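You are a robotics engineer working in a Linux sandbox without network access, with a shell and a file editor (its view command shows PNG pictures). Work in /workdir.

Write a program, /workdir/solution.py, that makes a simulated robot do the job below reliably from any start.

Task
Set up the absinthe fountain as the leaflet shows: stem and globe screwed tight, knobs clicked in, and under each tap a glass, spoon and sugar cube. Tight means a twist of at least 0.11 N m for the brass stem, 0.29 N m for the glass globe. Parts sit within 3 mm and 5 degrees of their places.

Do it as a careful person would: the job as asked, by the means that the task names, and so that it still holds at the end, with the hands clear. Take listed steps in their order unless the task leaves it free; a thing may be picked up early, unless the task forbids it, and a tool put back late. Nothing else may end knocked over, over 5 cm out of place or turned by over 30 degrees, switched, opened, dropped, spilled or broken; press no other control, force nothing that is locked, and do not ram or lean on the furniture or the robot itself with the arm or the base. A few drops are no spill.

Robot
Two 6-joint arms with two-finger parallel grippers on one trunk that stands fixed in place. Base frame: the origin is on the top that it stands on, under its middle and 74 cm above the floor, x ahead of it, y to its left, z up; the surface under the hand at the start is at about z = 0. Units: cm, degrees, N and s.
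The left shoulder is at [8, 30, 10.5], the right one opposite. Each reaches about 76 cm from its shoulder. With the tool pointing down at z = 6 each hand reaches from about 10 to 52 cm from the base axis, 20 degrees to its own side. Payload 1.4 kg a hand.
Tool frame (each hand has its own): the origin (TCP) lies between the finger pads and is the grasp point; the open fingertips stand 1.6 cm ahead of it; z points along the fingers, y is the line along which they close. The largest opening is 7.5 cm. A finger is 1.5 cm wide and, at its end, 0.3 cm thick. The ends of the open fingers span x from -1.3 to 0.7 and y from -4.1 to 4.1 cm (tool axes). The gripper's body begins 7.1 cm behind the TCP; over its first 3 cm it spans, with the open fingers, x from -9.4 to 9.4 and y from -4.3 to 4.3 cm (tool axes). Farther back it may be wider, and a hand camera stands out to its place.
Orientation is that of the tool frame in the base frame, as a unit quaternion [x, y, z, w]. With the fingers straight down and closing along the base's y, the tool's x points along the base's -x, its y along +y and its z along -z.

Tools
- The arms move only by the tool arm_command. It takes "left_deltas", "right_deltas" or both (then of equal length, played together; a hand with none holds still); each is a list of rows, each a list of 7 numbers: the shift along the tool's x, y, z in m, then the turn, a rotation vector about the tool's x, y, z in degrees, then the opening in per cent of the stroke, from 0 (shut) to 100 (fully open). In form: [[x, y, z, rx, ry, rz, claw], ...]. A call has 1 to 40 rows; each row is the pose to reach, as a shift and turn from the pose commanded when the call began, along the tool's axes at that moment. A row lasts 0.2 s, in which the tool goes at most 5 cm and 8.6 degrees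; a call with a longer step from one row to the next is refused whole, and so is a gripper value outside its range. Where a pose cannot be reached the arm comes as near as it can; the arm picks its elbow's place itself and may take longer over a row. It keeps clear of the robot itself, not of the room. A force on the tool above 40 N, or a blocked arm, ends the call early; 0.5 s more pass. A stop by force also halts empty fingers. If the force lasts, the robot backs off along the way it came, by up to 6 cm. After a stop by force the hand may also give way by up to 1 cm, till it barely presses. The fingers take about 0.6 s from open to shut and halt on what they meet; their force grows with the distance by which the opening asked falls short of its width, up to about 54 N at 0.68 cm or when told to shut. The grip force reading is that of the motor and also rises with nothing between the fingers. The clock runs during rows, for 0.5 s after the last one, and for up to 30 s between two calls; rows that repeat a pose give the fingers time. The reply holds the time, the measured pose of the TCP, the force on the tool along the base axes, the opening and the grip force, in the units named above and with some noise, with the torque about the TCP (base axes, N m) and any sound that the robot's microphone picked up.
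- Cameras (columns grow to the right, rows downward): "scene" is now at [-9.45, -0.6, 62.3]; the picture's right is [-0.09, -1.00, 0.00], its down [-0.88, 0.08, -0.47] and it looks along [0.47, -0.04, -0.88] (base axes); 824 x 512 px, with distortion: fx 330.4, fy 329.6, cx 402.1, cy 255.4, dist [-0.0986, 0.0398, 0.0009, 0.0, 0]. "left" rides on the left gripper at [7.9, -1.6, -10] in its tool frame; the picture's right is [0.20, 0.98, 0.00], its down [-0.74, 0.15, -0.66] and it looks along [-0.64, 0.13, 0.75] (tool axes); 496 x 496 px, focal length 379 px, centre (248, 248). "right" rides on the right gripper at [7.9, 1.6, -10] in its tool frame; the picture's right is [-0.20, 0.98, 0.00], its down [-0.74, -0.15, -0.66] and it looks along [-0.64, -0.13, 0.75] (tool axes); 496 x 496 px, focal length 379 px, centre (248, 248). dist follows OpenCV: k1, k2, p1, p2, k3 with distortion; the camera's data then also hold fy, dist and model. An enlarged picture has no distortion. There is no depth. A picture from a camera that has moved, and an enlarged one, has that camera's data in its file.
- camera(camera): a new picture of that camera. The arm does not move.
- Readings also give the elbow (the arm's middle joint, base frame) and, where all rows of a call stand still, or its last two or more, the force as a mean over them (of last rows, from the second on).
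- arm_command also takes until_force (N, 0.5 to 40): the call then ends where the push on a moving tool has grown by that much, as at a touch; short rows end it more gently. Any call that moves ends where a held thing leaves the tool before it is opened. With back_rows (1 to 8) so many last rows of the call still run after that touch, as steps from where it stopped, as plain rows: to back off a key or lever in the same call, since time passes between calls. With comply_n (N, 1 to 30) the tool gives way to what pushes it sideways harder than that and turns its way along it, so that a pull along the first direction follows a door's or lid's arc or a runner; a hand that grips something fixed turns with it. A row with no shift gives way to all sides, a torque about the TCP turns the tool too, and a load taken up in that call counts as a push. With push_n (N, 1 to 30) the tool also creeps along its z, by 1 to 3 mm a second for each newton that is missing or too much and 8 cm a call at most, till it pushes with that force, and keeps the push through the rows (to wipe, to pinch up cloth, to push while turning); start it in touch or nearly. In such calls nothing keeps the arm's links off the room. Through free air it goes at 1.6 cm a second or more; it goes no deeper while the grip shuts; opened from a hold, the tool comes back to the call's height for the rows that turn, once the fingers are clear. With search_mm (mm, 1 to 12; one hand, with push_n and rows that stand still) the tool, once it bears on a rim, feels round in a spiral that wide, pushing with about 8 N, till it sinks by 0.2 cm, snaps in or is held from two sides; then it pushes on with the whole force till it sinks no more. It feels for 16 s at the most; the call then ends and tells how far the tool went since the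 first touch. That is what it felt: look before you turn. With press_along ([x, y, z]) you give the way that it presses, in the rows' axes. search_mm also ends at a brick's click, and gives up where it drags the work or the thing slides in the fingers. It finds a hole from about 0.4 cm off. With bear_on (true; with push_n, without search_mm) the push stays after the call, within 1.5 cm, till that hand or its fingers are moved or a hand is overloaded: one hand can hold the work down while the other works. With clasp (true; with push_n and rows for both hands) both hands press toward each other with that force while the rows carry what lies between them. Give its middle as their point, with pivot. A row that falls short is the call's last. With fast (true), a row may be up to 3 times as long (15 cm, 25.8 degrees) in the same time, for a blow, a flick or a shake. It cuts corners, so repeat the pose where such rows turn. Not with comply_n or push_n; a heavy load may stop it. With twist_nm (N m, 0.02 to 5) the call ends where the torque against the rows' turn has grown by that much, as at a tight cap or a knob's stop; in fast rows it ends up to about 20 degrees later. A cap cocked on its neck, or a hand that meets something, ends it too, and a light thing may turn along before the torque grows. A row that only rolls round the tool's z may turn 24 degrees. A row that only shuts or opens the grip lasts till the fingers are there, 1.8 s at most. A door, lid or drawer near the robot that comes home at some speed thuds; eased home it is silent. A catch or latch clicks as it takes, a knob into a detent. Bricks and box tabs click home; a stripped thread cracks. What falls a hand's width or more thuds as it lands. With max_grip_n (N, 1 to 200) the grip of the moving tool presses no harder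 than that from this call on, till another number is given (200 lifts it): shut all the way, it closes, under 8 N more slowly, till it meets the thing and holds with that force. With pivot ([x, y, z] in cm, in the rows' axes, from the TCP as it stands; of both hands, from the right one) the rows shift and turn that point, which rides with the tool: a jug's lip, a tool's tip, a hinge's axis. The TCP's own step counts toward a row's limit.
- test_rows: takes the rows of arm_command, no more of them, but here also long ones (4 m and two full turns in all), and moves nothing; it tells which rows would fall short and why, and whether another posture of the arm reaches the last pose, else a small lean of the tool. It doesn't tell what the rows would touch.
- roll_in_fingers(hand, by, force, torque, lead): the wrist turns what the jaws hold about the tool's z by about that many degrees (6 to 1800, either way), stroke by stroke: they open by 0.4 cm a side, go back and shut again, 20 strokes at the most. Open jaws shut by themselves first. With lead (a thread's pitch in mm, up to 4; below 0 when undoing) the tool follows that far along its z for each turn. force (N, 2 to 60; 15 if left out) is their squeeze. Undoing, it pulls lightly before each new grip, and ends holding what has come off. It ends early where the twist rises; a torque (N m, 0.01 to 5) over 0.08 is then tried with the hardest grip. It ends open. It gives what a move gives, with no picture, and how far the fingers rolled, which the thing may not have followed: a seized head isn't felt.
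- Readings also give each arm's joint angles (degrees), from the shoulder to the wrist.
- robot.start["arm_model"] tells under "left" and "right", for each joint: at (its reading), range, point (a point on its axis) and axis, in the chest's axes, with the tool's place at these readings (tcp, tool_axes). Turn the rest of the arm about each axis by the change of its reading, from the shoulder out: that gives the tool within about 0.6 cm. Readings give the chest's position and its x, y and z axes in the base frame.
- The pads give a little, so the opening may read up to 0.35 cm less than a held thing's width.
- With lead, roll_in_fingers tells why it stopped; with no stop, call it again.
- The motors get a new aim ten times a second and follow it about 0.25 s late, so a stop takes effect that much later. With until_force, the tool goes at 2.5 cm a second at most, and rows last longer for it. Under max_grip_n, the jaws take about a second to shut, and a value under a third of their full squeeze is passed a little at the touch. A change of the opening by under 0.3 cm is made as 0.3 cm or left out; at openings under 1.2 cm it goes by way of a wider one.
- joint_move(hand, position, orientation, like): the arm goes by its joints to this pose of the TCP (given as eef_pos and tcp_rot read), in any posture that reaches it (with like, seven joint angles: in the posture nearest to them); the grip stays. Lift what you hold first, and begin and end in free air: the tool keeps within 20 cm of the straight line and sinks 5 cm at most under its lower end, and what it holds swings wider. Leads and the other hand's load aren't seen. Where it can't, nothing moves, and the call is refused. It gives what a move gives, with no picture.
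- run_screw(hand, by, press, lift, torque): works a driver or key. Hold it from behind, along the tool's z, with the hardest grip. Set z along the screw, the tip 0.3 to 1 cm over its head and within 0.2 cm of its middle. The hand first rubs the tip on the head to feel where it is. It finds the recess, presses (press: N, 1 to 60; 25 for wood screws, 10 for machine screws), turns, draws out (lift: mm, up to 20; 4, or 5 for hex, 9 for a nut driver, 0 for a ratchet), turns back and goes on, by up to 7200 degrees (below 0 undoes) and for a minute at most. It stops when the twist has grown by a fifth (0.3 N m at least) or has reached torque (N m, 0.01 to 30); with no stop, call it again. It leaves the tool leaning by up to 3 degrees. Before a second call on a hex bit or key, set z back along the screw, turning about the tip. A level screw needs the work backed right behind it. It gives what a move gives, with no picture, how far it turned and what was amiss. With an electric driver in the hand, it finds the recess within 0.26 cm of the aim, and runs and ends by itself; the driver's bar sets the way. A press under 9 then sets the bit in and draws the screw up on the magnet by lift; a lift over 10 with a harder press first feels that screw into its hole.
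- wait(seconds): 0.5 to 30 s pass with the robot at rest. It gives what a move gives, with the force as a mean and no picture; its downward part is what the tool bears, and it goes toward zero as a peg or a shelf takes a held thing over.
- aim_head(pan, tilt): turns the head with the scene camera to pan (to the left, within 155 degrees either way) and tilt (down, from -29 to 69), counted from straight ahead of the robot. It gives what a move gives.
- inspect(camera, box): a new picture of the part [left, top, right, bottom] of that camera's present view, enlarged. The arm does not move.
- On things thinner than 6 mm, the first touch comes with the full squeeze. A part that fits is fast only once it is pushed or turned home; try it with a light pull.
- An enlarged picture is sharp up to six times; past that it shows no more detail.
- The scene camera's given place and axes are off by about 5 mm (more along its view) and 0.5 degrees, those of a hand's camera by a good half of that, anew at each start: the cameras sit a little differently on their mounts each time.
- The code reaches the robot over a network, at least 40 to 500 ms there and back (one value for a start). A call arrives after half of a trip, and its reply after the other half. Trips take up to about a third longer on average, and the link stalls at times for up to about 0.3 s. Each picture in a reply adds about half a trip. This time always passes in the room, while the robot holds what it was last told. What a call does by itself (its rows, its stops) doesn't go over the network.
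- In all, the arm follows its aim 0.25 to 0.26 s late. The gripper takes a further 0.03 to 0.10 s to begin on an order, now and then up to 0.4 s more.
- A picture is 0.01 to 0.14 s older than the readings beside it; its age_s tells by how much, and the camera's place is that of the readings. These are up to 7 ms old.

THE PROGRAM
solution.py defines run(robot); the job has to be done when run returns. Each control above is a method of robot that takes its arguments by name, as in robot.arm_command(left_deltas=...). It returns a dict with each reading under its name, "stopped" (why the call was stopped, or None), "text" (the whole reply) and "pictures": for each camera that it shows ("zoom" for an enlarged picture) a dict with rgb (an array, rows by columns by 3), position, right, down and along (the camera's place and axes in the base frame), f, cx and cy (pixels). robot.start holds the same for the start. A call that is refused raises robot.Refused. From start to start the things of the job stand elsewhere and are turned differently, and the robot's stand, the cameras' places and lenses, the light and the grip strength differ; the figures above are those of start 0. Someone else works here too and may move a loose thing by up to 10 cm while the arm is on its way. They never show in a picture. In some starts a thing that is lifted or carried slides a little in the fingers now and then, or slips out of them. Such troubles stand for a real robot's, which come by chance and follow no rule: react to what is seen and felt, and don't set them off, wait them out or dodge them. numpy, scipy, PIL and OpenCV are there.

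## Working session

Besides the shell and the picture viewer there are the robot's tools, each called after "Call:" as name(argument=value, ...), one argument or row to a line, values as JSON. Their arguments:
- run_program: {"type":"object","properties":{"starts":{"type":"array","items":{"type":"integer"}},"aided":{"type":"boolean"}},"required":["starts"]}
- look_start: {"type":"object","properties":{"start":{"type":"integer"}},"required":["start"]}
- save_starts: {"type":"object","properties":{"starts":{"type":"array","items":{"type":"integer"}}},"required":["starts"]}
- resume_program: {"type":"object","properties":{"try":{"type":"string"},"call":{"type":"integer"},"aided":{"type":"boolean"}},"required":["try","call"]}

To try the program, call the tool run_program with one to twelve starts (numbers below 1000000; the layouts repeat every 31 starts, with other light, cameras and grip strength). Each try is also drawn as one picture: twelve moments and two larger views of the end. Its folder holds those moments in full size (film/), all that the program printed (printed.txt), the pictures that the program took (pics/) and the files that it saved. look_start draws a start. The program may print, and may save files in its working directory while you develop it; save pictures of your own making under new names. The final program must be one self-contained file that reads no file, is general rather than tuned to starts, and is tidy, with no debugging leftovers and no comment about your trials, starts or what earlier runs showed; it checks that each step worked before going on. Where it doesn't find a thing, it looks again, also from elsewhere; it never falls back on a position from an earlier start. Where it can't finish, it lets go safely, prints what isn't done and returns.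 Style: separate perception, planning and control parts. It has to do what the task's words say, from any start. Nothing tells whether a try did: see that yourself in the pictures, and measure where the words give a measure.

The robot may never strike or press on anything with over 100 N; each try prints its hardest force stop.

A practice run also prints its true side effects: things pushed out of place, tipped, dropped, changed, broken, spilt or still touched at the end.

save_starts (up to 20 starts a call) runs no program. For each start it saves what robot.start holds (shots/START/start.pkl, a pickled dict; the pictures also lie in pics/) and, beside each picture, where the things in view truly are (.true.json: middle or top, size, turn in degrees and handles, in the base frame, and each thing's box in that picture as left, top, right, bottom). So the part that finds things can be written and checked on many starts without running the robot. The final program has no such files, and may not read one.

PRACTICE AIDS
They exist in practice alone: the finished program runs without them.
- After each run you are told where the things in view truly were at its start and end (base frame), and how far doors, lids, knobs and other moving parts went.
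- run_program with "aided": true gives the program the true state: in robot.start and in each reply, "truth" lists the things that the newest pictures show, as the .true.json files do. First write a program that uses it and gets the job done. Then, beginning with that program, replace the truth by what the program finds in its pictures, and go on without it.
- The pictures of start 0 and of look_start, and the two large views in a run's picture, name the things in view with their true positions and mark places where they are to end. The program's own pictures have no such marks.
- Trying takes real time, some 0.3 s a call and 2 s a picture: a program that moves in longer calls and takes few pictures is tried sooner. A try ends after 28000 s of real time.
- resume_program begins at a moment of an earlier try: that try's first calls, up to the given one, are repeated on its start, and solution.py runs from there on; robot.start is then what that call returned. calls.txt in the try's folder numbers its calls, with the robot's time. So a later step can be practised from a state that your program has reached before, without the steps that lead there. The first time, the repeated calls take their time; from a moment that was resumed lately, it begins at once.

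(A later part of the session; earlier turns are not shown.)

```bash
cd /workdir && cat src/47_grasps.py src/48_places.py
```

```text
# ------------------------------------------------------------------------------------------------
# Planning: grasps and stops
# ------------------------------------------------------------------------------------------------

LENS = (7.9, 0, -10)   # about where a hand's camera is, in the tool frame
LIFT = 2.0   # a thing is lifted and lowered by this much straight up


class Grip:
    """A family of grasps on one kind of thing: tool poses in the thing's frame.

    A spot is a point of the thing and how far ahead of the grasp point it lies. Tilts count from
    fingers that point down the thing's axis. Each row of `poses` is one grasp, repeated for all the
    thing's like turns. The open hand comes and goes by `back`. A grip that is not `firm` only
    serves to move a thing about on the table. In a `flat` one the pads square the thing up. For a
    thin thing the fingertips go farther by `press`, to bear on what it lies on.
    """

    def __init__(self, kind, width, force, spots, tilts, best_tilt, ways=(np.eye(4),), spare=0.9, back=3.5,
                 firm=True, flat=False, press=0):
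        self.width, self.force, self.opening = width, force, min(OPENING, width + 2 * spare)
        self.back, self.firm, self.flat, self.press = back, firm, flat, press
        shut, opened = finger_balls(width), np.vstack([finger_balls(self.opening), hand_balls(1)])
        poses, costs = [], []
        for (rank, (spot, depth)), tilt, way in itertools.product(enumerate(spots), tilts, ways):
            pose = shift(*spot) @ way @ rot_y(180 - tilt) @ shift(0, 0, -depth)
            gaps = [(SHAPES[kind].distance(apply(pose, b[:, :3])) - b[:, 3]).min() for b in (shut, opened)]
            if (gaps[0] > -0.1 or not firm) and gaps[1] > 0.2:
                hidden = hidden_by([Thing("fingers", Frame(pose), fingers_shape(width))], SHAPES[kind].skin,
                                   apply(pose, LENS)).mean()
                poses.append(TURNS[kind] @ pose)
                awkward = min(abs(tilt - best_tilt) / 30, 1.5) + 0.5 * rank
                costs.append(awkward + 3 * hidden + 4 * (not firm) + 20 * press)
        self.poses, self.costs = np.array(poses), np.array(costs)


def on_axis(*spots):
    return [((0, 0, height), depth) for height, depth in spots]


SIDEWAYS = (54, 62, 70, 78, 86, 98, 112, 126, -72, -84, -96, -110, -124)
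ACROSS = rot_z([90, 270])
GRIPS = {
    "stem": [Grip("stem", 2.44, 50, on_axis((6.8, 0.55), (8.8, 0.55)), SIDEWAYS, 64, back=4.5),
             Grip("stem", 2.44, 50, on_axis((7.3, 1.15)), (*range(45, 150, 15), *range(-135, -40, 15)), 90,
                  spare=0.65, firm=False)],
    "glass": [Grip("glass", 5.8, 18, on_axis((9.0, 0)), (-15, 0, 12, 24, 36, 48, 60, 74, 88, -60, -74, -88), 20,
                   back=4.5),
              Grip("glass", 4.55, 18, on_axis((5.5, 0.3)), (75, 95, 115, -85, -105), 90, spare=1, back=4.5,
                   firm=False)],
    "spoon": [Grip("spoon", 1.0, 25, [((0, -6.9, 0.1), 0.8)], (-36, -24, -12, 0, 12, 24, 33, 42), 10, ACROSS, 0.8, 2.5),
              *(Grip("spoon", width, 25, [((0, y, 0.1), depth) for depth in (1.3, 1.75)], (-12, 0, 12), 0, ACROSS,
                     0.7, 2.5, press=0.35) for width, y in ((1.0, -6.9), (3.3, 0)))],
    "cube": [Grip("cube", 1.6, 10, on_axis((1.05, 1.1), (1.15, 1.25)), (-15, 0, 12, 24, 34, 44, 52, 60, 68), 5,
                  spare=0.55, back=2.5, flat=True)],
    "crossarm": [Grip("crossarm", 3.3, 40, on_axis((1.9, 0.3), (2.5, 1.1)), (10, 24, 34, 43, 50), 35,
                      rot_z(range(0, 180, 15)))],
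    "knob": [Grip("knob", 1.76, 50, on_axis((2.7, 1.05), (2.7, 1.28)), SIDEWAYS, 62, spare=0.7, back=3),
             Grip("knob", 1.9, 20, on_axis((2.7, 1.28)), (75, 100, 128), 90, rot_x([-30, 30, 150, 210]), 1.0, 3, False),
             Grip("knob", 3.6, 20, on_axis((1.8, 1.28)), (75, 100, 128), 90, rot_x([-90, 90]), 0.7, 3, False)],
    "globe": [Grip("globe", 5.4, 40, on_axis((10.5, 0.5)), (15, 40, 50, 60, 70, 80, 90, -70, -90), 62, back=4.5)],
    "lid": [Grip("lid", 1.56, 35, on_axis((3.15, 0.95), (3.3, 1.2)), (0, 20, 40, 48, 52, 56), 50, back=2.5)],
}
TWISTS = {
    "stem": Grip("stem", 2.44, 50, on_axis((6.8, 0.3), (8.8, 0.3)), (36, 44, 52, 60, 70, 80), 55, back=4),
    "globe": Grip("globe", 5.4, 40, on_axis((10.5, 0.3)), (40, 48, 56, 64, 72, 80), 60, back=4),
}
HOVER = 0.5
PUSH = Grip("knob", 0, 30, on_axis((KNOB_HEIGHT + HOVER, 1.6)), range(-28, 44, 4), 0, spare=0, back=2.5)


def pose_costs(space, grip, tools, lift, caution=0):
    """What it costs to take or leave a thing with the tool at these poses; infinite where it can't.

    A caution of 1 widens the margins, and one of -1 narrows them.
    """
    shape, tools, least_room = tools.shape[:-2], tools.reshape(-1, 4, 4), 2.5 + 2 * caution
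    stages = [(0, 0, grip.opening, 0.08), (0, lift, grip.width, 0.5), (grip.back, 0, grip.opening, 0.5),
              (grip.back / 2, 0, grip.opening, 0.2), (0, lift / 2, grip.width, 0.2)]
    balls = np.vstack([finger_balls(grip.opening)[:8], hand_balls(space.arm.side)[[0, 3, -1]]])
    alive = np.flatnonzero((tools[:, 2, :3] @ balls[:, :3].T + tools[:, 2, 3:] > balls[:, 3] - 0.1).all(1))
    costs = np.zeros(len(tools))
    for check in (False, True):
        for back, up, width, needed in stages if check else stages[:3]:
            q = space.arm.solve(shift(0, 0, up) @ tools[alive] @ shift(0, 0, -back))
            room = np.minimum(space.arm.room(q) if check else joint_room(q), 81 - np.abs(q[:, 4]))
            alive, q, room = alive[room > least_room], q[room > least_room], room[room > least_room]
            if check and len(alive):
                gaps = space.clearance(q, width)
                spare = np.maximum(gaps - needed - caution * (0.1 + 0.4 * needed), 0)
                costs[alive] += 2 / room + (q[:, 4] / 170) ** 2 + 0.25 * np.maximum(2 - gaps, 0) + 0.2 / (spare + 0.25)
                costs[alive] += sum(2 * np.exp(-(norm((q - bad) * EFFORT) / 7) ** 2) for bad in space.arm.mishaps)
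                alive = alive[spare > 0]
    result = np.full(len(tools), np.inf)
    result[alive] = costs[alive]
    return result.reshape(shape)


class Goal:
    """Where a thing is to go: equally good poses, on the base if one is given, each with a cost.

    The thing comes straight down from `lift` above.
    """

    def __init__(self, poses, base=None, lift=LIFT, costs=0):
        self.local, self.base, self.lift = np.reshape(poses, (-1, 4, 4)), base, lift
        self.costs = np.broadcast_to(costs, len(self.local))

    @property
    def poses(self):
        return self.local if self.base is None else self.base.pose @ self.local

    @property
    def pose(self):
        return self.poses[0]

    def only(self, index):
        return Goal(self.local[index], self.base, self.lift)


Hold = collections.namedtuple("Hold", "arm grip grasp")
Route = collections.namedtuple("Route", "cost hold first_stop")


def cheapest_chain(first, last, holding, links, detour):
    """The cheapest run of holds that changes at up to three stops: its cost, first hold and stops."""
    reached, trail, best = first, [], (np.inf, None, [])
    for _ in range(3):
        arrivals = reached + links
        departures = (arrivals.min(1) + detour)[:, None] + links + holding
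        trail.append((arrivals.argmin(1), departures.argmin(0)))
        reached = departures.min(0)
        if (reached + last).min() < best[0]:
            hold, halts = (reached + last).argmin(), []
            for came_with, halted_at in reversed(trail):
                halts.insert(0, halted_at[hold])
                hold = came_with[halts[0]]
            best = (reached + last).min(), hold, halts
    return best


class Planner:
    """Finds how a thing gets to its goal: with which arm and grasp, and by which stops on the table."""

    def __init__(self, arms, things, eye):
        self.arms, self.things, self.eye = arms, things, eye
        self.spots, self.table = np.zeros((0, 2)), np.zeros((0, 2))
        self.fences, self.caution = [UNSEEN], 0

    def mark_out(self):
        """Takes the table to lie between the parts seen so far, and keeps the arms from going far beyond them."""
        self.spots = np.vstack([self.spots] + [t.corners()[:, :2] for t in self.things if t.kind in PARTS | FLOORS])
        sides = ConvexHull(self.spots).equations
        grid = np.array(list(itertools.product(np.arange(14, 52, 4.0), np.arange(*REACH[:, 1], 4.0))))
        self.table = grid[(grid @ sides[:, :2].T + sides[:, 2]).max(1) < 1]
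        right, left = self.spots[:, 1].min(), self.spots[:, 1].max()
        known = [right, left] + [thing.position[1] for thing in self.things if thing.kind in BULK]
        self.fences = [fence((REACH[1, 0], 200), (-200, 200)), fence((-200, -28), (-200, 200)),
                       fence((-200, 200), (-200, min(right - 30, -62))), fence((-200, 200), (max(left + 30, 62), 200)),
                       flank((-200, min(known) - 10)), flank((max(known) + 10, 200))]

    def imagine(self, gone=(), added=(), caution=None):
        """A planner for the table as it will be without some things and with others."""
        planner = copy.copy(self)
        planner.things = [thing for thing in self.things if thing not in gone] + list(added)
        planner.caution = self.caution if caution is None else caution
        return planner

    def space(self, arm, without=None, other_parked=True):
        """The arm's free space. What rides on a thing is left out with it."""
        other = self.arms[arm is self.arms[0]]
        things = [thing for thing in self.things if not (without and thing.frame.rides_on(without.frame))]
        things += [Thing(thing.kind, thing.frame, BULK[thing.kind]) for thing in things if thing.kind in BULK]
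        things += [other.guard] + (other.parked_body() if other_parked else other.body())
        return Space(arm, things + self.fences)

    def viewpoints(self, arm, point, thing=None):
        """Postures in which a hand's camera looks down at a point, on a thing or not, the handiest first."""
        random, count = np.random.default_rng(0), 8000
        tools = (rot_z(random.uniform(-180, 180, count)) @ rot_y(random.uniform(130, 205, count))
                 @ rot_z(random.normal(0, 20, count)))
        sight = tools[:, :3, :3] @ arm.mount[:3, :3] @ unit([0, -0.33, 1])
        reach = random.uniform(24, 55, count)
        eyes = point - reach[:, None] * sight
        tools[:, :3, 3] = eyes - tools[:, :3, :3] @ arm.mount[:3, 3]
        q = arm.solve(tools)
        blockers = [other for other in self.things if thing and other is not thing and not other.holds(point)]
        blockers += [each.pedestal for each in self.arms]
        good = (arm.room(q) > 6) & (sight[:, 2] < -0.3) & ~hidden_by(blockers, eyes, point)
        q, gaps = q[good], self.space(arm).clearance(q[good], OPENING)
        costs = reach[good] + 20 * sight[good, 2] - 6 * gaps
        return q[gaps > 2][np.argsort(costs[gaps > 2])[:60]]

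    def vantage(self, point, thing=None):
        """The arm that best looks at a point, and its viewpoints."""
        options = {arm: self.viewpoints(arm, point, thing)[:30] for arm in self.arms}
        arm = max(options, key=lambda arm: len(options[arm]) - 0.2 * norm(arm.foot[:3, 3] - point))
        return arm, options[arm]

    def landmark(self, arm):
        """The thing by which an arm is best calibrated, the base before all, and viewpoints on it."""
        things = [thing for kind in ("base", "crossarm", "stem", "glass", "spoon", "lid", "globe")
                  for thing in self.things if thing.kind == kind and not any(a.held is thing for a in self.arms)]
        options = [(thing, self.viewpoints(arm, thing.middle)) for thing in things]
        return max(options, key=lambda option: min(len(option[1]), 20))

    def goal_costs(self, space, grip, goal, grasps, in_hand=False):
        """The cost of each grasp (rows) at each of a goal's poses (columns)."""
        tools = goal.poses @ grasps[:, None]
        costs = pose_costs(space, grip, tools, goal.lift, -1 if in_hand else self.caution) + goal.costs
        good = np.isfinite(costs)
        if good.any() and goal.base:
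            costs[good] += 1.5 * space.shades(space.arm.solve(tools[good]), goal.pose[:3, 3], self.eye)
            costs[good] += 2 * space.blinds(shift(0, 0, 0.7) @ tools[good])
        return costs if grip.firm or not goal.base else costs + np.inf

    def stops(self, thing, goal):
        """Poses in which a thing could be set down on the way, the handiest first, and their costs.

        A held thing can also go back to where it was taken from.
        """
        others = [other for other in self.things if other is not thing]
        if thing.kind == "spoon":
            poses = [glass.pose @ rot_z(yaw) @ shift(0, 0, GLASS_HEIGHT) for glass in others
                     if glass.kind == "glass" and lean(glass.pose) < 5 for yaw in range(0, 360, 20)]
            others, margin = [other for other in others if other.kind != "glass"], 0.8
        else:
            attitudes = RESTS[thing.kind][:1]
            attitudes += [rest for rest in RESTS[thing.kind][1:] if abs(lean(rest) - lean(thing.pose)) < 20]
            turned = [rot_z(yaw) @ attitude for attitude in attitudes
                      for yaw in range(0, 360 // len(TURNS[thing.kind]) if lean(attitude) < 1 else 360, 30)]
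            poses = shift(*self.table.T, 0)[:, None] @ np.array(turned)
            others, margin = others + [POLE] + [arm.guard for arm in self.arms], 2.5
        poses = np.reshape(poses, (-1, 4, 4))
        outline = thing.shape.skin[::len(thing.shape.skin) // 30 + 1]
        poses = poses[distances(others, apply(poses, outline), np.zeros(len(outline)), -FAR) > margin]
        costs = 5 + 0.02 * (norm(poses[:, :3, 3] - thing.position) + norm(poses[:, :3, 3] - goal.pose[:3, 3]))
        order = np.argsort(costs + np.random.default_rng(0).exponential(1.5, len(costs)))
        sources = np.reshape([arm.source for arm in self.arms if arm.held is thing], (-1, 4, 4))
        return np.vstack([sources, poses[order]]), np.append([6] * len(sources), costs[order])

    def route(self, thing, goal, by_stops=True):
        """The best way to the goal from the table or from the hand that holds the thing, or None."""
        spaces = {arm: self.space(arm, thing) for arm in self.arms}
        held = next((Hold(arm, arm.grip, inverse(thing.frame.pose)) for arm in self.arms if arm.held is thing), None)
        families = [(arm, grip, grip.poses[:, 0], False) for arm in self.arms for grip in GRIPS[thing.kind]]
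        holding = np.concatenate([grip.costs for _, grip, *_ in families])
        holds, first = [], []
        for arm, grip, *_ in families:
            costs = pose_costs(spaces[arm], grip, thing.pose @ grip.poses, LIFT, self.caution) + (np.inf if held else 0)
            holds += [Hold(arm, grip, row[turn]) for row, turn in zip(grip.poses, costs.argmin(1))]
            first += list(costs.min(1) + grip.costs)
        if held:
            families.append((held.arm, held.grip, held.grasp[None], True))
            holds, first, holding = holds + [held], first + [0], np.append(holding, np.inf)

        def leaving(where):
            return np.concatenate([self.goal_costs(spaces[arm], grip, where, grasps, in_hand)
                                   for arm, grip, grasps, in_hand in families])

        first, last = np.array(first), leaving(goal).min(1)
        if np.isfinite(first + last).any():
            return Route((first + last).min(), holds[(first + last).argmin()], goal)
        if not by_stops or np.isinf(first).all() or np.isinf(last).all():
            return None
        (stops, detours), turns = self.stops(thing, goal), TURNS[thing.kind]
        links, cost = np.zeros((0, len(holds))), np.inf
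        while len(links) < min(len(stops), 600):
            costs = leaving(Goal(stops[len(links):len(links) + 40, None] @ turns))
            links = np.vstack([links, costs.reshape(len(holds), -1, len(turns)).min(2).T])
            cost, hold, halts = cheapest_chain(first, last, holding, links, detours[:len(links)])
            if np.isfinite(cost) and len(links) >= 120 * len(halts) - 40:
                break
        return Route(cost, holds[hold], Goal(stops[halts[0]] @ turns)) if np.isfinite(cost) else None

    def hold(self, thing, grip):
        """The handiest hold on a thing that is to stay about where it is, and its cost."""
        best = np.inf, None
        for arm in self.arms:
            costs = pose_costs(self.space(arm, thing), grip, thing.pose @ grip.poses, 0.7) + grip.costs[:, None]
            if costs.min() < best[0]:
                best = costs.min(), Hold(arm, grip, grip.poses.reshape(-1, 4, 4)[costs.argmin()])
        return best

    def staging(self, thing, goal, present):
        """Poses on the table, free now as well, from which a thing will get to its goal in one go."""
        both = self.imagine(added=[other for other in present.things if other not in self.things])
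        others = self.imagine([thing])
        handy = (pose for pose in both.stops(thing, goal)[0][:300]
                 if others.route(Thing(thing.kind, Frame(pose)), goal, False))
        return np.array(list(itertools.islice(handy, 20)))

    def stroke(self, thing):
        """The best hold to turn an upright part clockwise, or None, and by how many degrees at a time."""
        grip, best = TWISTS[thing.kind], (np.inf, None, 0)
        for arm in self.arms:
            costs = pose_costs(self.space(arm, thing), grip, thing.pose @ grip.poses, 0.4)
            worst = np.maximum.accumulate([np.roll(costs, steps, 1) for steps in range(11)])[3:]
            total = worst + grip.costs[:, None] + 30 / np.arange(3, 11)[:, None, None]
            steps, row, turn = np.unravel_index(total.argmin(), total.shape)
            if total.min() < best[0]:
                best = total.min(), Hold(arm, grip, grip.poses[row, turn]), 10 * (steps + 3)
        return best[1:]

    def push(self, knob):
        """The hold in which pushing a knob strains the wrist least, or None. Fingertips on top serve best."""
        best = np.inf, None
        for arm, grip in itertools.product(self.arms, (PUSH, GRIPS["knob"][0])):
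            grasps = grip.poses.reshape(-1, 4, 4)
            costs = pose_costs(self.space(arm, None if grip is PUSH else knob), grip, knob.pose @ grasps, 0.5)
            q = arm.solve(knob.pose @ grasps)
            pressing = arm.pressing(q, knob.position, 18)
            costs += np.abs(pressing - q).max(1) / 2 + (-joint_room(pressing)).clip(0) + 5 * (grip is not PUSH)
            if costs.min() < best[0]:
                best = costs.min(), Hold(arm, grip, grasps[costs.argmin()])
        return best[1]


# ------------------------------------------------------------------------------------------------
# Planning: the leaflet's places, and which part goes to which
# ------------------------------------------------------------------------------------------------

RIM = SLAB_TOP + GLASS_HEIGHT
HUB_SEAT = BOSS_TOP + STEM_COLLAR
GLOBE_SEAT = HUB_SEAT + HUB_HEIGHT

SCREWED = {"stem": 0.3, "globe": 0.5}   # twists to be read at the wrist in N m, with room for its friction

# How a part in its place may be off: along and about its own axes.
ON_PIN, ON_LEVEL = (0.02, 0.02, 0.25, 0.15, 0.15, 0.01), (0.25, 0.25, 0.02, 0.2, 0.2, 4)
FREEDOM = {"stem": ON_PIN, "glass": ON_LEVEL, "spoon": ON_LEVEL, "cube": ON_LEVEL, "knob": ON_PIN, "globe": ON_PIN,
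           "crossarm": (0.02, 0.02, 0.2, 0.3, 0.3, 3), "lid": (0.15, 0.15, 0.15, 3, 3, 0.01)}


class Place:
    """A part's pose in the base's frame, the place that it rests on, and the thing that is in it.

    The part is lowered from `lift` above its goal, which lies `proud` above the pose.
    """

    def __init__(self, kind, x, z, lift, under=None, proud=0.0):
        self.kind, self.pose, self.lift, self.under, self.proud = kind, shift(x, 0, z), lift, under, proud
        self.thing, self.done = None, False

    def carrier(self, base):
        """The thing that the part is measured from, and its pose in that thing's frame."""
        if self.kind in ("knob", "lid") and self.under.thing:
            return self.under.thing, inverse(self.under.pose) @ self.pose
        return base, self.pose

    def drift(self, base):
        """For a spoon or a cube: how far the part under it stands from its own place, discounted for noise."""
        if self.kind not in ("spoon", "cube") or not self.under.thing:
            return np.zeros(3)
        return (inverse(base.pose) @ self.under.thing.pose - self.under.pose)[:3, 3] * [0.7, 0.7, 0]

    def goal(self, base):
        """The part goes halfway with the drift. The lid may come in aslant: a hand hardly points down so high up."""
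        carrier, pose = self.carrier(base)
        pose = shift(*self.drift(base) / 2) @ pose
        leans = np.array([0, 6, 12] if self.kind == "lid" else [0])[:, None]
        raised = pose @ shift(0, 0, self.proud + SHAPES[self.kind].bounds[1, 0] * np.sin(np.radians(leans)))
        turns = TURNS[self.kind]
        return Goal(raised @ turns @ rot_y(-leans), carrier, self.lift, np.repeat(0.4 * leans, len(turns)))

    def seat(self, thing, base, height=0.0):
        """Says that a thing is in this place, or so much above it."""
        carrier, pose = self.carrier(base)
        self.thing, thing.frame.parent = thing, carrier.frame
        thing.frame.reset(shift(0, 0, height) @ pose, FREEDOM[self.kind])

    def error(self, base):
        """How far the part is from its place, with the drift or without, in cm and degrees."""
        carrier, pose = self.carrier(base)
        return max(misfit(self.kind, self.thing.pose, carrier.pose @ shift(*drift) @ pose)
                   for drift in (np.zeros(3), self.drift(base)))

    def is_right(self, base, places):
        """Stricter while a part is easy to get at. The crossarm is swung straight once its knobs are in."""
        distance, angle = self.error(base)
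        later = [place for place in places[places.index(self):] if place.thing and place.kind != self.kind]
        borne = sum(place.done for place in places if place.under is self)
        limit = (4.5, 4.5, 1.2, 2.0)[borne] if self.kind == "crossarm" else 3.5
        return distance < (0.25 if later or self.kind in SCREWED else 0.18) and angle < limit


def leaflet_places():
    """The places in the order of the leaflet's steps."""
    stem = Place("stem", 0, BOSS_TOP, 2.3, proud=0.35)
    glasses = [Place("glass", x, SLAB_TOP, 2) for x in (-RING_X, RING_X)]
    spoons = [Place("spoon", glass.pose[0, 3], RIM, 1.5, glass) for glass in glasses]
    cubes = [Place("cube", spoon.pose[0, 3], RIM + SPOON_THICKNESS, 1.5, spoon) for spoon in spoons]
    crossarm = Place("crossarm", 0, HUB_SEAT, 5.3, stem)
    knobs = [Place("knob", x, HUB_SEAT + SOCKET_TOP - KNOB_PIN, 2.6, crossarm) for x in (-SOCKET_X, SOCKET_X)]
    globe = Place("globe", 0, GLOBE_SEAT, 2, crossarm, proud=0.3)
    lid = Place("lid", 0, GLOBE_SEAT + GLOBE_HEIGHT - LID_PLUG, 2, globe)
    return [stem, *glasses, *spoons, *cubes, crossarm, *knobs, globe, lid]


Rehearsal = collections.namedtuple("Rehearsal", "cost thing place stuck after")


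def rehearse(planner, base, things, places):
    """Tries in the mind each order in which like things may go to their places, and returns the best.

    It tells which thing goes first and where, which get stuck, and how the table is afterward.
    """
    for by_stops in (False, True):
        options = []
        for ordered, filled in itertools.product(*map(itertools.permutations, (things, places))):
            cost, stuck, ahead = 0, [], planner
            for thing, place in zip(ordered, filled):
                route = ahead.route(thing, place.goal(base), by_stops)
                cost += route.cost if route else 60 + 10 * (thing is ordered[0])
                stuck += [] if route else [(thing, place, ahead)]
                ahead = ahead.imagine([thing], [Thing(thing.kind, Frame(base.pose @ place.pose))])
            options.append(Rehearsal(cost, ordered[0], filled[0], stuck, ahead))
        best = min(options, key=lambda option: option.cost)
        if not best.stuck:
            break
    return best


def foresee(planner, base, things, places):
    """Rehearses the rest of the job with wide margins: what it costs, and which things get stuck."""
    planner, cost, stuck = planner.imagine(caution=1), 0, []
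    for kind, group in itertools.groupby(places, lambda place: place.kind):
        like = [thing for thing in things if thing.kind == kind]
        if like:
            step = rehearse(planner, base, like, list(group))
            planner, cost, stuck = step.after, cost + step.cost, stuck + step.stuck
    return cost, stuck


def hemmed_in(planner, base, things, places):
    """The things that the half-built fountain will put out of reach, each with better spots for it.

    The spoons' handles may point to either side; while none is laid, the better side is taken.
    """
    spoons = [place for place in places if place.kind == "spoon"]
    options = []
    for _ in range(2 if len(spoons) == 2 else 1):
        for place in spoons if len(spoons) == 2 else ():
            place.pose = place.pose @ rot_z(180)
        options.append((*foresee(planner, base, things, places), [place.pose for place in spoons]))
    _, stuck, poses = min(options, key=lambda option: option[0])
    for place, pose in zip(spoons, poses):
        place.pose = pose
    for thing, place, ahead in stuck:
        spots = ahead.staging(thing, place.goal(base), planner) if thing.kind != "spoon" else []
        if len(spots):
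            yield thing, Goal(spots[:, None] @ TURNS[thing.kind])
```

```bash
cd /workdir && cat src/50_rig.py src/52_scout.py
```

```text
# ------------------------------------------------------------------------------------------------
# Control: moves and pictures
# ------------------------------------------------------------------------------------------------

class Setback(Exception):
    """A move or a look did not go as planned."""


class Lost(Setback):
    """A thing is not where it was thought to be."""

    def __init__(self, thing):
        super().__init__(f"the {thing.kind} is not where it was")
        self.thing = thing


HEAD_TILT = 55


def pan_to(point):
    return float(np.clip(heading(point - [-3, 0, 0]), -75, 75))


class Rig:
    """The robot's controls, with the arms' models and the head camera's calibration."""

    def __init__(self, robot):
        self.robot = robot
        self.arms = [Arm("left", 1), Arm("right", -1)]
        self.head_error, self.home_pan, self.snaps = np.eye(4), None, 0
        self._note(robot.start)
        self.head_picture = robot.start["pictures"]["scene"]
        self.head_pose = camera_pose(self.head_picture)
        for arm in self.arms:
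            arm.picture = robot.start["pictures"][arm.name]
            arm.mount = inverse(arm.reading) @ camera_pose(arm.picture)
            arm.lens.reset(arm.mount, (0.3, 0.25))

    def _note(self, reply):
        self.pan, self.tilt = reply["head pan, tilt"]
        for arm in self.arms:
            arm.read(reply)

    def call(self, control, **arguments):
        try:
            reply = getattr(self.robot, control)(**arguments)
        except self.robot.Refused as refusal:
            raise Setback(f"{control} was refused: {refusal}") from None
        if "left_eef_pos" in reply:
            self._note(reply)
        self.snaps += "snap" in reply["text"].partition("heard")[2]
        return reply

    def other(self, arm):
        return self.arms[arm is self.arms[0]]

    # Moves

    def rows(self, arm, postures, openings=None, touching=False, **options):
        """Plays postures as rows; openings are in cm.

        In free air they count from where the arm stands, which makes up for its sag. After a call
        in touch with something they count from the last aim, which lies beyond what is touched.
        """
        openings = np.broadcast_to(arm.opening if openings is None else openings, len(postures))
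        start, *aims = arm.as_read(arm.bearing(np.array([self.aim(arm), *postures])))
        rows = []
        for T, opening in zip(inverse(start) @ aims, openings):
            twist = to_twist(T)
            rows.append([*(twist[:3] / 100), *np.degrees(twist[3:]), min(100, 100 * opening / OPENING)])
        reply = self.call("arm_command", **{arm.name + "_deltas": np.array(rows).tolist()}, **options)
        arm.opening = float(openings[-1])
        stopped = reply["stopped"] or ""
        arm.aim = postures[-1] if touching and not stopped else None
        if "left the tool" in stopped and arm.held:
            raise Lost(arm.held)
        if "blocked" in stopped or "force" in stopped or "leant on" in reply["text"]:
            arm.snags.append(arm.q)
            raise Setback(f"the {arm.name} arm met something")
        if "out of reach" in reply["text"] and gap(arm.present(), arm.tool(postures[-1]))[0] > 2:
            arm.snags.append(arm.q)
            raise Setback(f"the {arm.name} arm fell short")
        if stopped and not ("twist_nm" in options and "torque" in stopped):
            raise Setback(f"the {arm.name} arm was {stopped}")
        return reply

    def aim(self, arm):
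        return arm.q if arm.aim is None else arm.aim

    def ease(self, arm, posture, step=1.5, **options):
        """Brings the aim to a posture in small steps, in touch with something."""
        start = self.aim(arm)
        count = min(int(np.abs(posture - start).max() / step) + 1, 38)
        return self.rows(arm, list(np.linspace(start, posture, count + 1)[1:]) + [posture], touching=True, **options)

    def relax(self, arm):
        """Takes the aim back to where the arm stands, so that it no longer presses."""
        if arm.aim is not None:
            self.ease(arm, arm.q)
            arm.aim = None

    def follow(self, arm, legs, pace=1.0, rest=1, opening=None):
        """Moves along legs of postures, easing in and out of each."""
        self.relax(arm)
        timed = []
        for leg in legs:
            T = arm.as_read(leg)
            turns = Rotation.from_matrix(np.swapaxes(T[:-1, :3, :3], 1, 2) @ T[1:, :3, :3]).magnitude()
            efforts = np.maximum(norm(np.diff(T[:, :3, 3], axis=0)) / 3.6, np.degrees(turns) / 7) / pace
            effort = np.concatenate([[0], np.cumsum(efforts + 1e-6)])
            pieces = math.ceil(effort[-1] / 32)
            count = math.ceil(effort[-1] / pieces) + 2
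            speeds = np.minimum(np.minimum(np.arange(1, count + 1), np.arange(count, 0, -1)), 3)
            for piece in range(pieces):
                marks = (piece + np.cumsum(speeds) / speeds.sum()) * effort[-1] / pieces
                timed.append(list(np.column_stack([np.interp(marks, effort, joint) for joint in leg.T])))
        timed[-1] += timed[-1][-1:] * rest
        while timed:
            postures = timed.pop(0)
            while timed and len(postures) + len(timed[0]) <= 40:
                postures += timed.pop(0)
            self.rows(arm, postures, opening)

    def line(self, arm, target, step=0.5, turn=2.0):
        """Postures along the straight way from the tool's present pose to a target."""
        start = arm.present()
        postures = arm.solve(np.array([start] + straight(start, target, step, turn)))
        if arm.room(postures).min() < -1 or gap(start, target)[0] > 7:
            raise Setback("a straight move is out of reach")
        return postures

    def glide(self, arm, target, pace=0.35, within=None):
        """Moves the tool straight to a pose and, if asked, trims it to within so many cm."""
        self.follow(arm, [self.line(arm, target)], pace)
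        for _ in range(4) if within else ():
            distance, angle = gap(arm.present(), target)
            if distance < within and angle < 6 * within:
                break
            if distance > 2.5:
                raise Setback(f"the {arm.name} hand did not get there")
            self.rows(arm, [arm.solve(target)] * 2)

    def grip(self, arm, opening, force=None):
        """Opens or shuts the fingers where the hand stands."""
        limit = {} if force is None else {"max_grip_n": force}
        return self.rows(arm, [self.aim(arm)] * 2, opening, arm.aim is not None, **limit)

    # Pictures

    def aim_head(self, pan):
        if abs(pan - self.pan) + abs(HEAD_TILT - self.tilt) > 1:
            self.call("aim_head", pan=float(pan), tilt=HEAD_TILT)
            self.head_picture = self.call("camera", camera="scene")["pictures"]["scene"]
            self.head_pose = camera_pose(self.head_picture)

    def face(self, point):
        """Turns the head so that it sees a point, if possible as it stood when it was calibrated."""
        pan = pan_to(point)
        if abs(pan - self.home_pan) < 40:
            self.aim_head(self.home_pan)
        elif abs(pan - self.pan) > 25:
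            self.aim_head(pan)

    def head_frame(self):
        """The head camera's pose. Its calibration holds best at the pan where it was made."""
        if self.home_pan is None:
            return Frame(self.head_pose @ self.head_error, (0.5, 0.5, 1.0, 0.5, 0.5, 0.5))
        return Frame(self.head_pose @ self.head_error, [0.03 + 0.007 * abs(self.pan - self.home_pan)] * 2)

    def _enlarged(self, camera, picture, pose, points, margin):
        """A picture of the part of a camera's view that holds the points, or None if they are outside."""
        size = np.array(picture["rgb"].shape[1::-1])
        low, high = 0 * size, size
        if points is not None:
            local = apply(inverse(pose), points)
            flat = local[:, :2] / np.maximum(local[:, 2:], 1)
            k1, k2 = picture.get("dist", (0, 0))[:2]
            square = (flat * flat).sum(1, keepdims=True).clip(0, 2.5)
            pixels = flat * (1 + k1 * square + k2 * square ** 2) * picture["f"] + [picture["cx"], picture["cy"]]
            pad = margin * picture["f"] / max(norm(local).mean(), 1)
            low, high = np.maximum(pixels.min(0) - pad, 0), np.minimum(pixels.max(0) + pad, size)
            if (high - low).min() < 4:
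                return None
            half = max(((high - low) / size).max(), 1 / 6) * size / 2
            centre = np.clip((low + high) / 2, half, size - half)
            low, high = centre - half, centre + half
        return self.call("inspect", camera=camera, box=[int(round(v)) for v in (*low, *high)])["pictures"]["zoom"]

    def head_view(self, frame, points=None, margin=1.5):
        """A view from the head, enlarged round the points, or None."""
        picture = self._enlarged("scene", self.head_picture, frame.world, points, margin)
        if picture is None:
            return None
        blockers = [thing for arm in self.arms for thing in arm.body()]
        return View(picture, Frame(inverse(self.head_pose) @ camera_pose(picture), None, frame), blockers)

    def hand_view(self, arm, points=None, margin=1.5):
        """A view from a hand, enlarged round the points if there are any, or None."""
        if points is None:
            picture = self.call("camera", camera=arm.name)["pictures"][arm.name]
        else:
            picture = self._enlarged(arm.name, arm.picture, arm.lens.world, points, margin)
        if picture is None:
            return None
        frame = Frame(inverse(arm.reading @ arm.mount) @ camera_pose(picture), None, arm.lens)
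        return View(picture, frame, [arm.palm, arm.fingers()] + self.other(arm).body())

    def park_both(self):
        """Folds both arms back from the start, out of the head camera's way."""
        for posture in (RAISED, PARKED):
            for arm in self.arms:
                self.follow(arm, [np.linspace(arm.q, posture, 20)])


# ------------------------------------------------------------------------------------------------
# Control: looking for things
# ------------------------------------------------------------------------------------------------

# Things that are only kept clear of, and how many of each there may be.
FURNITURE = {"leaflet": 2, "stand": 1, "pick block": 1, "dish": 1, "block": 1}

# What is looked for, in this order, and the least likeness that counts.
LEAST = {"leaflet": 0.48, "stand": 0.42, "pick block": 0.36, "dish": 0.48, "block": 0.42, "globe": 0.33,
         "glass": 0.42, "stem": 0.58, "crossarm": 0.48, "lid": 0.46, "spoon": 0.6, "cube": 0.55, "knob": 0.48}


def around(point, distance):
    return np.clip([point[:2] - distance, point[:2] + distance], *REACH)


class Sight:
    """A camera's whole view with its tints, and a way to enlarge parts of it."""

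    def __init__(self, view, enlarge, phantoms=()):
        self.view, self.enlarge, self.phantoms = view, enlarge, list(phantoms)
        self.table = table_colour(view)
        self.maps, self.enlarged = tint_maps(view, self.table), []

    def closer(self, thing):
        """An enlarged view of a thing, with its tints."""
        corners = thing.corners()
        for view, maps in self.enlarged:
            pixels = view.project(corners)[0]
            if view.inside(pixels, 12).all() and np.ptp(pixels, axis=0).max() > 30:
                return view, maps
        view = self.enlarge(corners) or self.view
        self.enlarged = self.enlarged[-3:] + [(view, tint_maps(view, self.table))]
        return self.enlarged[-1]

    def examine(self, thing, known, any_way):
        """Fits a thing that may be here, and tells its likeness. Promising parts are enlarged."""
        least, score = LEAST[thing.kind], 0
        for close in (False, True):
            view, maps = self.closer(thing) if close else (self.view, self.maps)
            stand(thing, thing.pose, 1.5 * grain(thing.kind), 8)
            Fit([(view, thing)], known, 0.25)
            if close and any_way:
                revise([view], thing, known, askew(thing))
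            score = likeness(view, maps, thing, known)
            if thing.kind not in PARTS or contrasts(view, maps, thing.kind, thing.pose, np.zeros((1, 3))) < least - 0.1:
                break
        return 0 if intrudes(thing, known, 0.8) else score

    def find(self, kind, known, area, any_way):
        """The likeliest thing of a kind that is not known yet, and its likeness."""
        best, known, attitudes = (0, None), known + self.phantoms, RESTS[kind][:None if any_way else 1]
        for thing in sightings(self.view, self.maps, kind, attitudes, area, known + [POLE], 4):
            best = max(best, (self.examine(thing, known, any_way), thing), key=lambda item: item[0])
            if best[0] > LEAST[kind] + 0.2:
                break
        return best


class Scout:
    """Keeps the list of the things on the table."""

    def __init__(self, rig):
        self.rig, self.things, self.scores = rig, [], {}
        self.base = Thing("base", Frame())
        self.watched = {}    # how plainly the head last saw each tall part
        self.phantoms = []   # doubtful sightings by the head that a closer look did not bear out
        self.fruitless = 0   # searches in a row that left something missing; each makes it less choosy

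    def all(self, kind):
        return [thing for thing in self.things if thing.kind == kind]

    def missing(self):
        return [kind for kind in LEAST if len(self.all(kind)) < PARTS.get(kind, 0)]

    def is_doubtful(self, thing):
        return self.scores[thing] < LEAST[thing.kind] + 0.15

    def strike_off(self, thing):
        self.things.remove(thing)
        if self.is_doubtful(thing):
            self.phantoms.append(Thing(thing.kind, Frame(thing.pose)))

    def head_sight(self, pan):
        rig = self.rig
        rig.aim_head(pan)
        frame = Frame(rig.head_frame().pose)
        return Sight(rig.head_view(frame), functools.partial(rig.head_view, frame), self.phantoms)

    def hand_sight(self, arm):
        arm.lens.reset()
        return Sight(self.rig.hand_view(arm), functools.partial(self.rig.hand_view, arm))

    def gather(self, sight, kinds, area=REACH, any_way=False):
        """Adds what a sight shows of these kinds. A better match replaces a doubtful one."""
        for kind in kinds:
            count = (PARTS | FURNITURE)[kind]
            for _ in range(count):
                full = len(self.all(kind)) == count
                rival = min(filter(self.is_doubtful, self.all(kind) * full), key=self.scores.get, default=None)
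                if full and rival is None:
                    break
                known = [thing for thing in self.things if thing is not rival]
                limits = {"leaflet": ([45, -np.inf], np.inf), "dish": around(self.base.position, 45)}
                score, thing = sight.find(kind, known, np.clip(area, *limits.get(kind, REACH)), any_way)
                if score < self.scores.get(rival, LEAST[kind] - 0.03 * min(self.fruitless, 4)):
                    break
                self.things[:] = known + [thing]
                self.scores[thing] = score
        self.add_rest(sight)

    def add_rest(self, sight):
        """The spoons hide most of their rest, so it is fitted from where they lie."""
        spoons = self.all("spoon")
        if len(spoons) == 2 and not self.all("rest"):
            pose = pose_of(spoons[0].pose[:3, :3], (spoons[0].position + spoons[1].position) / 2)
            rest = Thing("rest", Frame())
            stand(rest, pose @ shift(0, -1, -REST_HEIGHT) @ rot_z(90), 0.4, 3)
            Fit([(sight.closer(rest)[0], rest)], self.things)
            self.things.append(rest)

    def find_base(self):
        """Finds the base, turns the head to it, and calibrates the head's camera by it."""
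        rig, base = self.rig, self.base
        for pan in (0, -50, 50):
            sight = self.head_sight(pan)
            for guess in sightings(sight.view, sight.maps, "base", RESTS["base"], REACH, [POLE], 3):
                rig.aim_head(pan_to(guess.position))
                frame = rig.head_frame()
                if self.fit_base(guess.pose, frame):
                    rig.head_error, rig.home_pan = inverse(rig.head_pose) @ frame.pose, rig.pan
                    return self.things.append(base)
        raise Setback("the base was not found")

    def follow_base(self, distance):
        """Whether the base is found again within a distance of where it was."""
        base, pose = self.base, self.base.pose
        others = [thing for thing in self.things if not thing.frame.rides_on(base.frame)]
        sight = self.head_sight(self.rig.home_pan)
        guesses = sightings(sight.view, sight.maps, "base", RESTS["base"], around(base.position, distance), others, 3)
        for guess in [guess.pose for guess in guesses] + [pose]:
            guess = min(guess @ TURNS["base"], key=lambda turned: gap(turned, pose)[1])
            if self.fit_base(guess, self.rig.head_frame()):
                return True
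        stand(base, pose, 0.01, 0.03)
        return False

    def fit_base(self, pose, frame):
        """Whether the head sees the base at about this pose."""
        base = self.base
        stand(base, pose, 2, 5)
        view = self.rig.head_view(frame, base.corners(), 4)
        supported = view and Fit([(view, base)], self.things).support(base) > 0.6
        self.fix_base()
        return supported and agreement([view], base, self.things)[1] > 0.45

    def fix_base(self):
        stand(self.base, shift(*self.base.position[:2], 0) @ rot_z(heading(self.base.pose[:3, 0])), 0.01, 0.03)

    def survey(self):
        """Sights toward the base and to both sides of it."""
        return (self.head_sight(pan_to(self.base.position + [0, side, 0])) for side in (0, -45, 45))

    def keep_watch(self):
        """Makes sure that the tall parts on the table have not been moved."""
        tall = [thing for thing in self.things if thing.kind in TALL and thing.frame.parent is None]
        sight = tall and self.head_sight(self.rig.home_pan)
        for thing in tall:
            others = [other for other in self.things if other is not thing]
            if Trace(sight.view, thing, others).visible > 0.8:
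                score = sight.examine(Thing(thing.kind, Frame(thing.pose)), others, False)
                if score < 0.5 * self.watched.get(thing, 0):
                    raise Lost(thing)
                self.watched[thing] = score

    def blind_spots(self, near):
        """Spots of the table to show to a hand's camera: those near a point or hidden from the head first."""
        grid = np.stack(np.meshgrid((16, 32, 48), np.arange(-75, 76, 18) + self.base.position[1], 0), -1).reshape(-1, 3)
        grid = grid[np.abs(grid[:, 1]) < REACH[1, 1] - 10]
        blockers = self.things + [thing for arm in self.rig.arms for thing in arm.parked_body()]
        hidden = np.mean([hidden_by(blockers, grid + [x, y, 1], self.rig.head_pose[:3, 3])
                          for x, y in itertools.product((-6, 0, 6), repeat=2)], 0)
        return grid[np.argsort(norm(grid - near) - 60 * hidden)]
```

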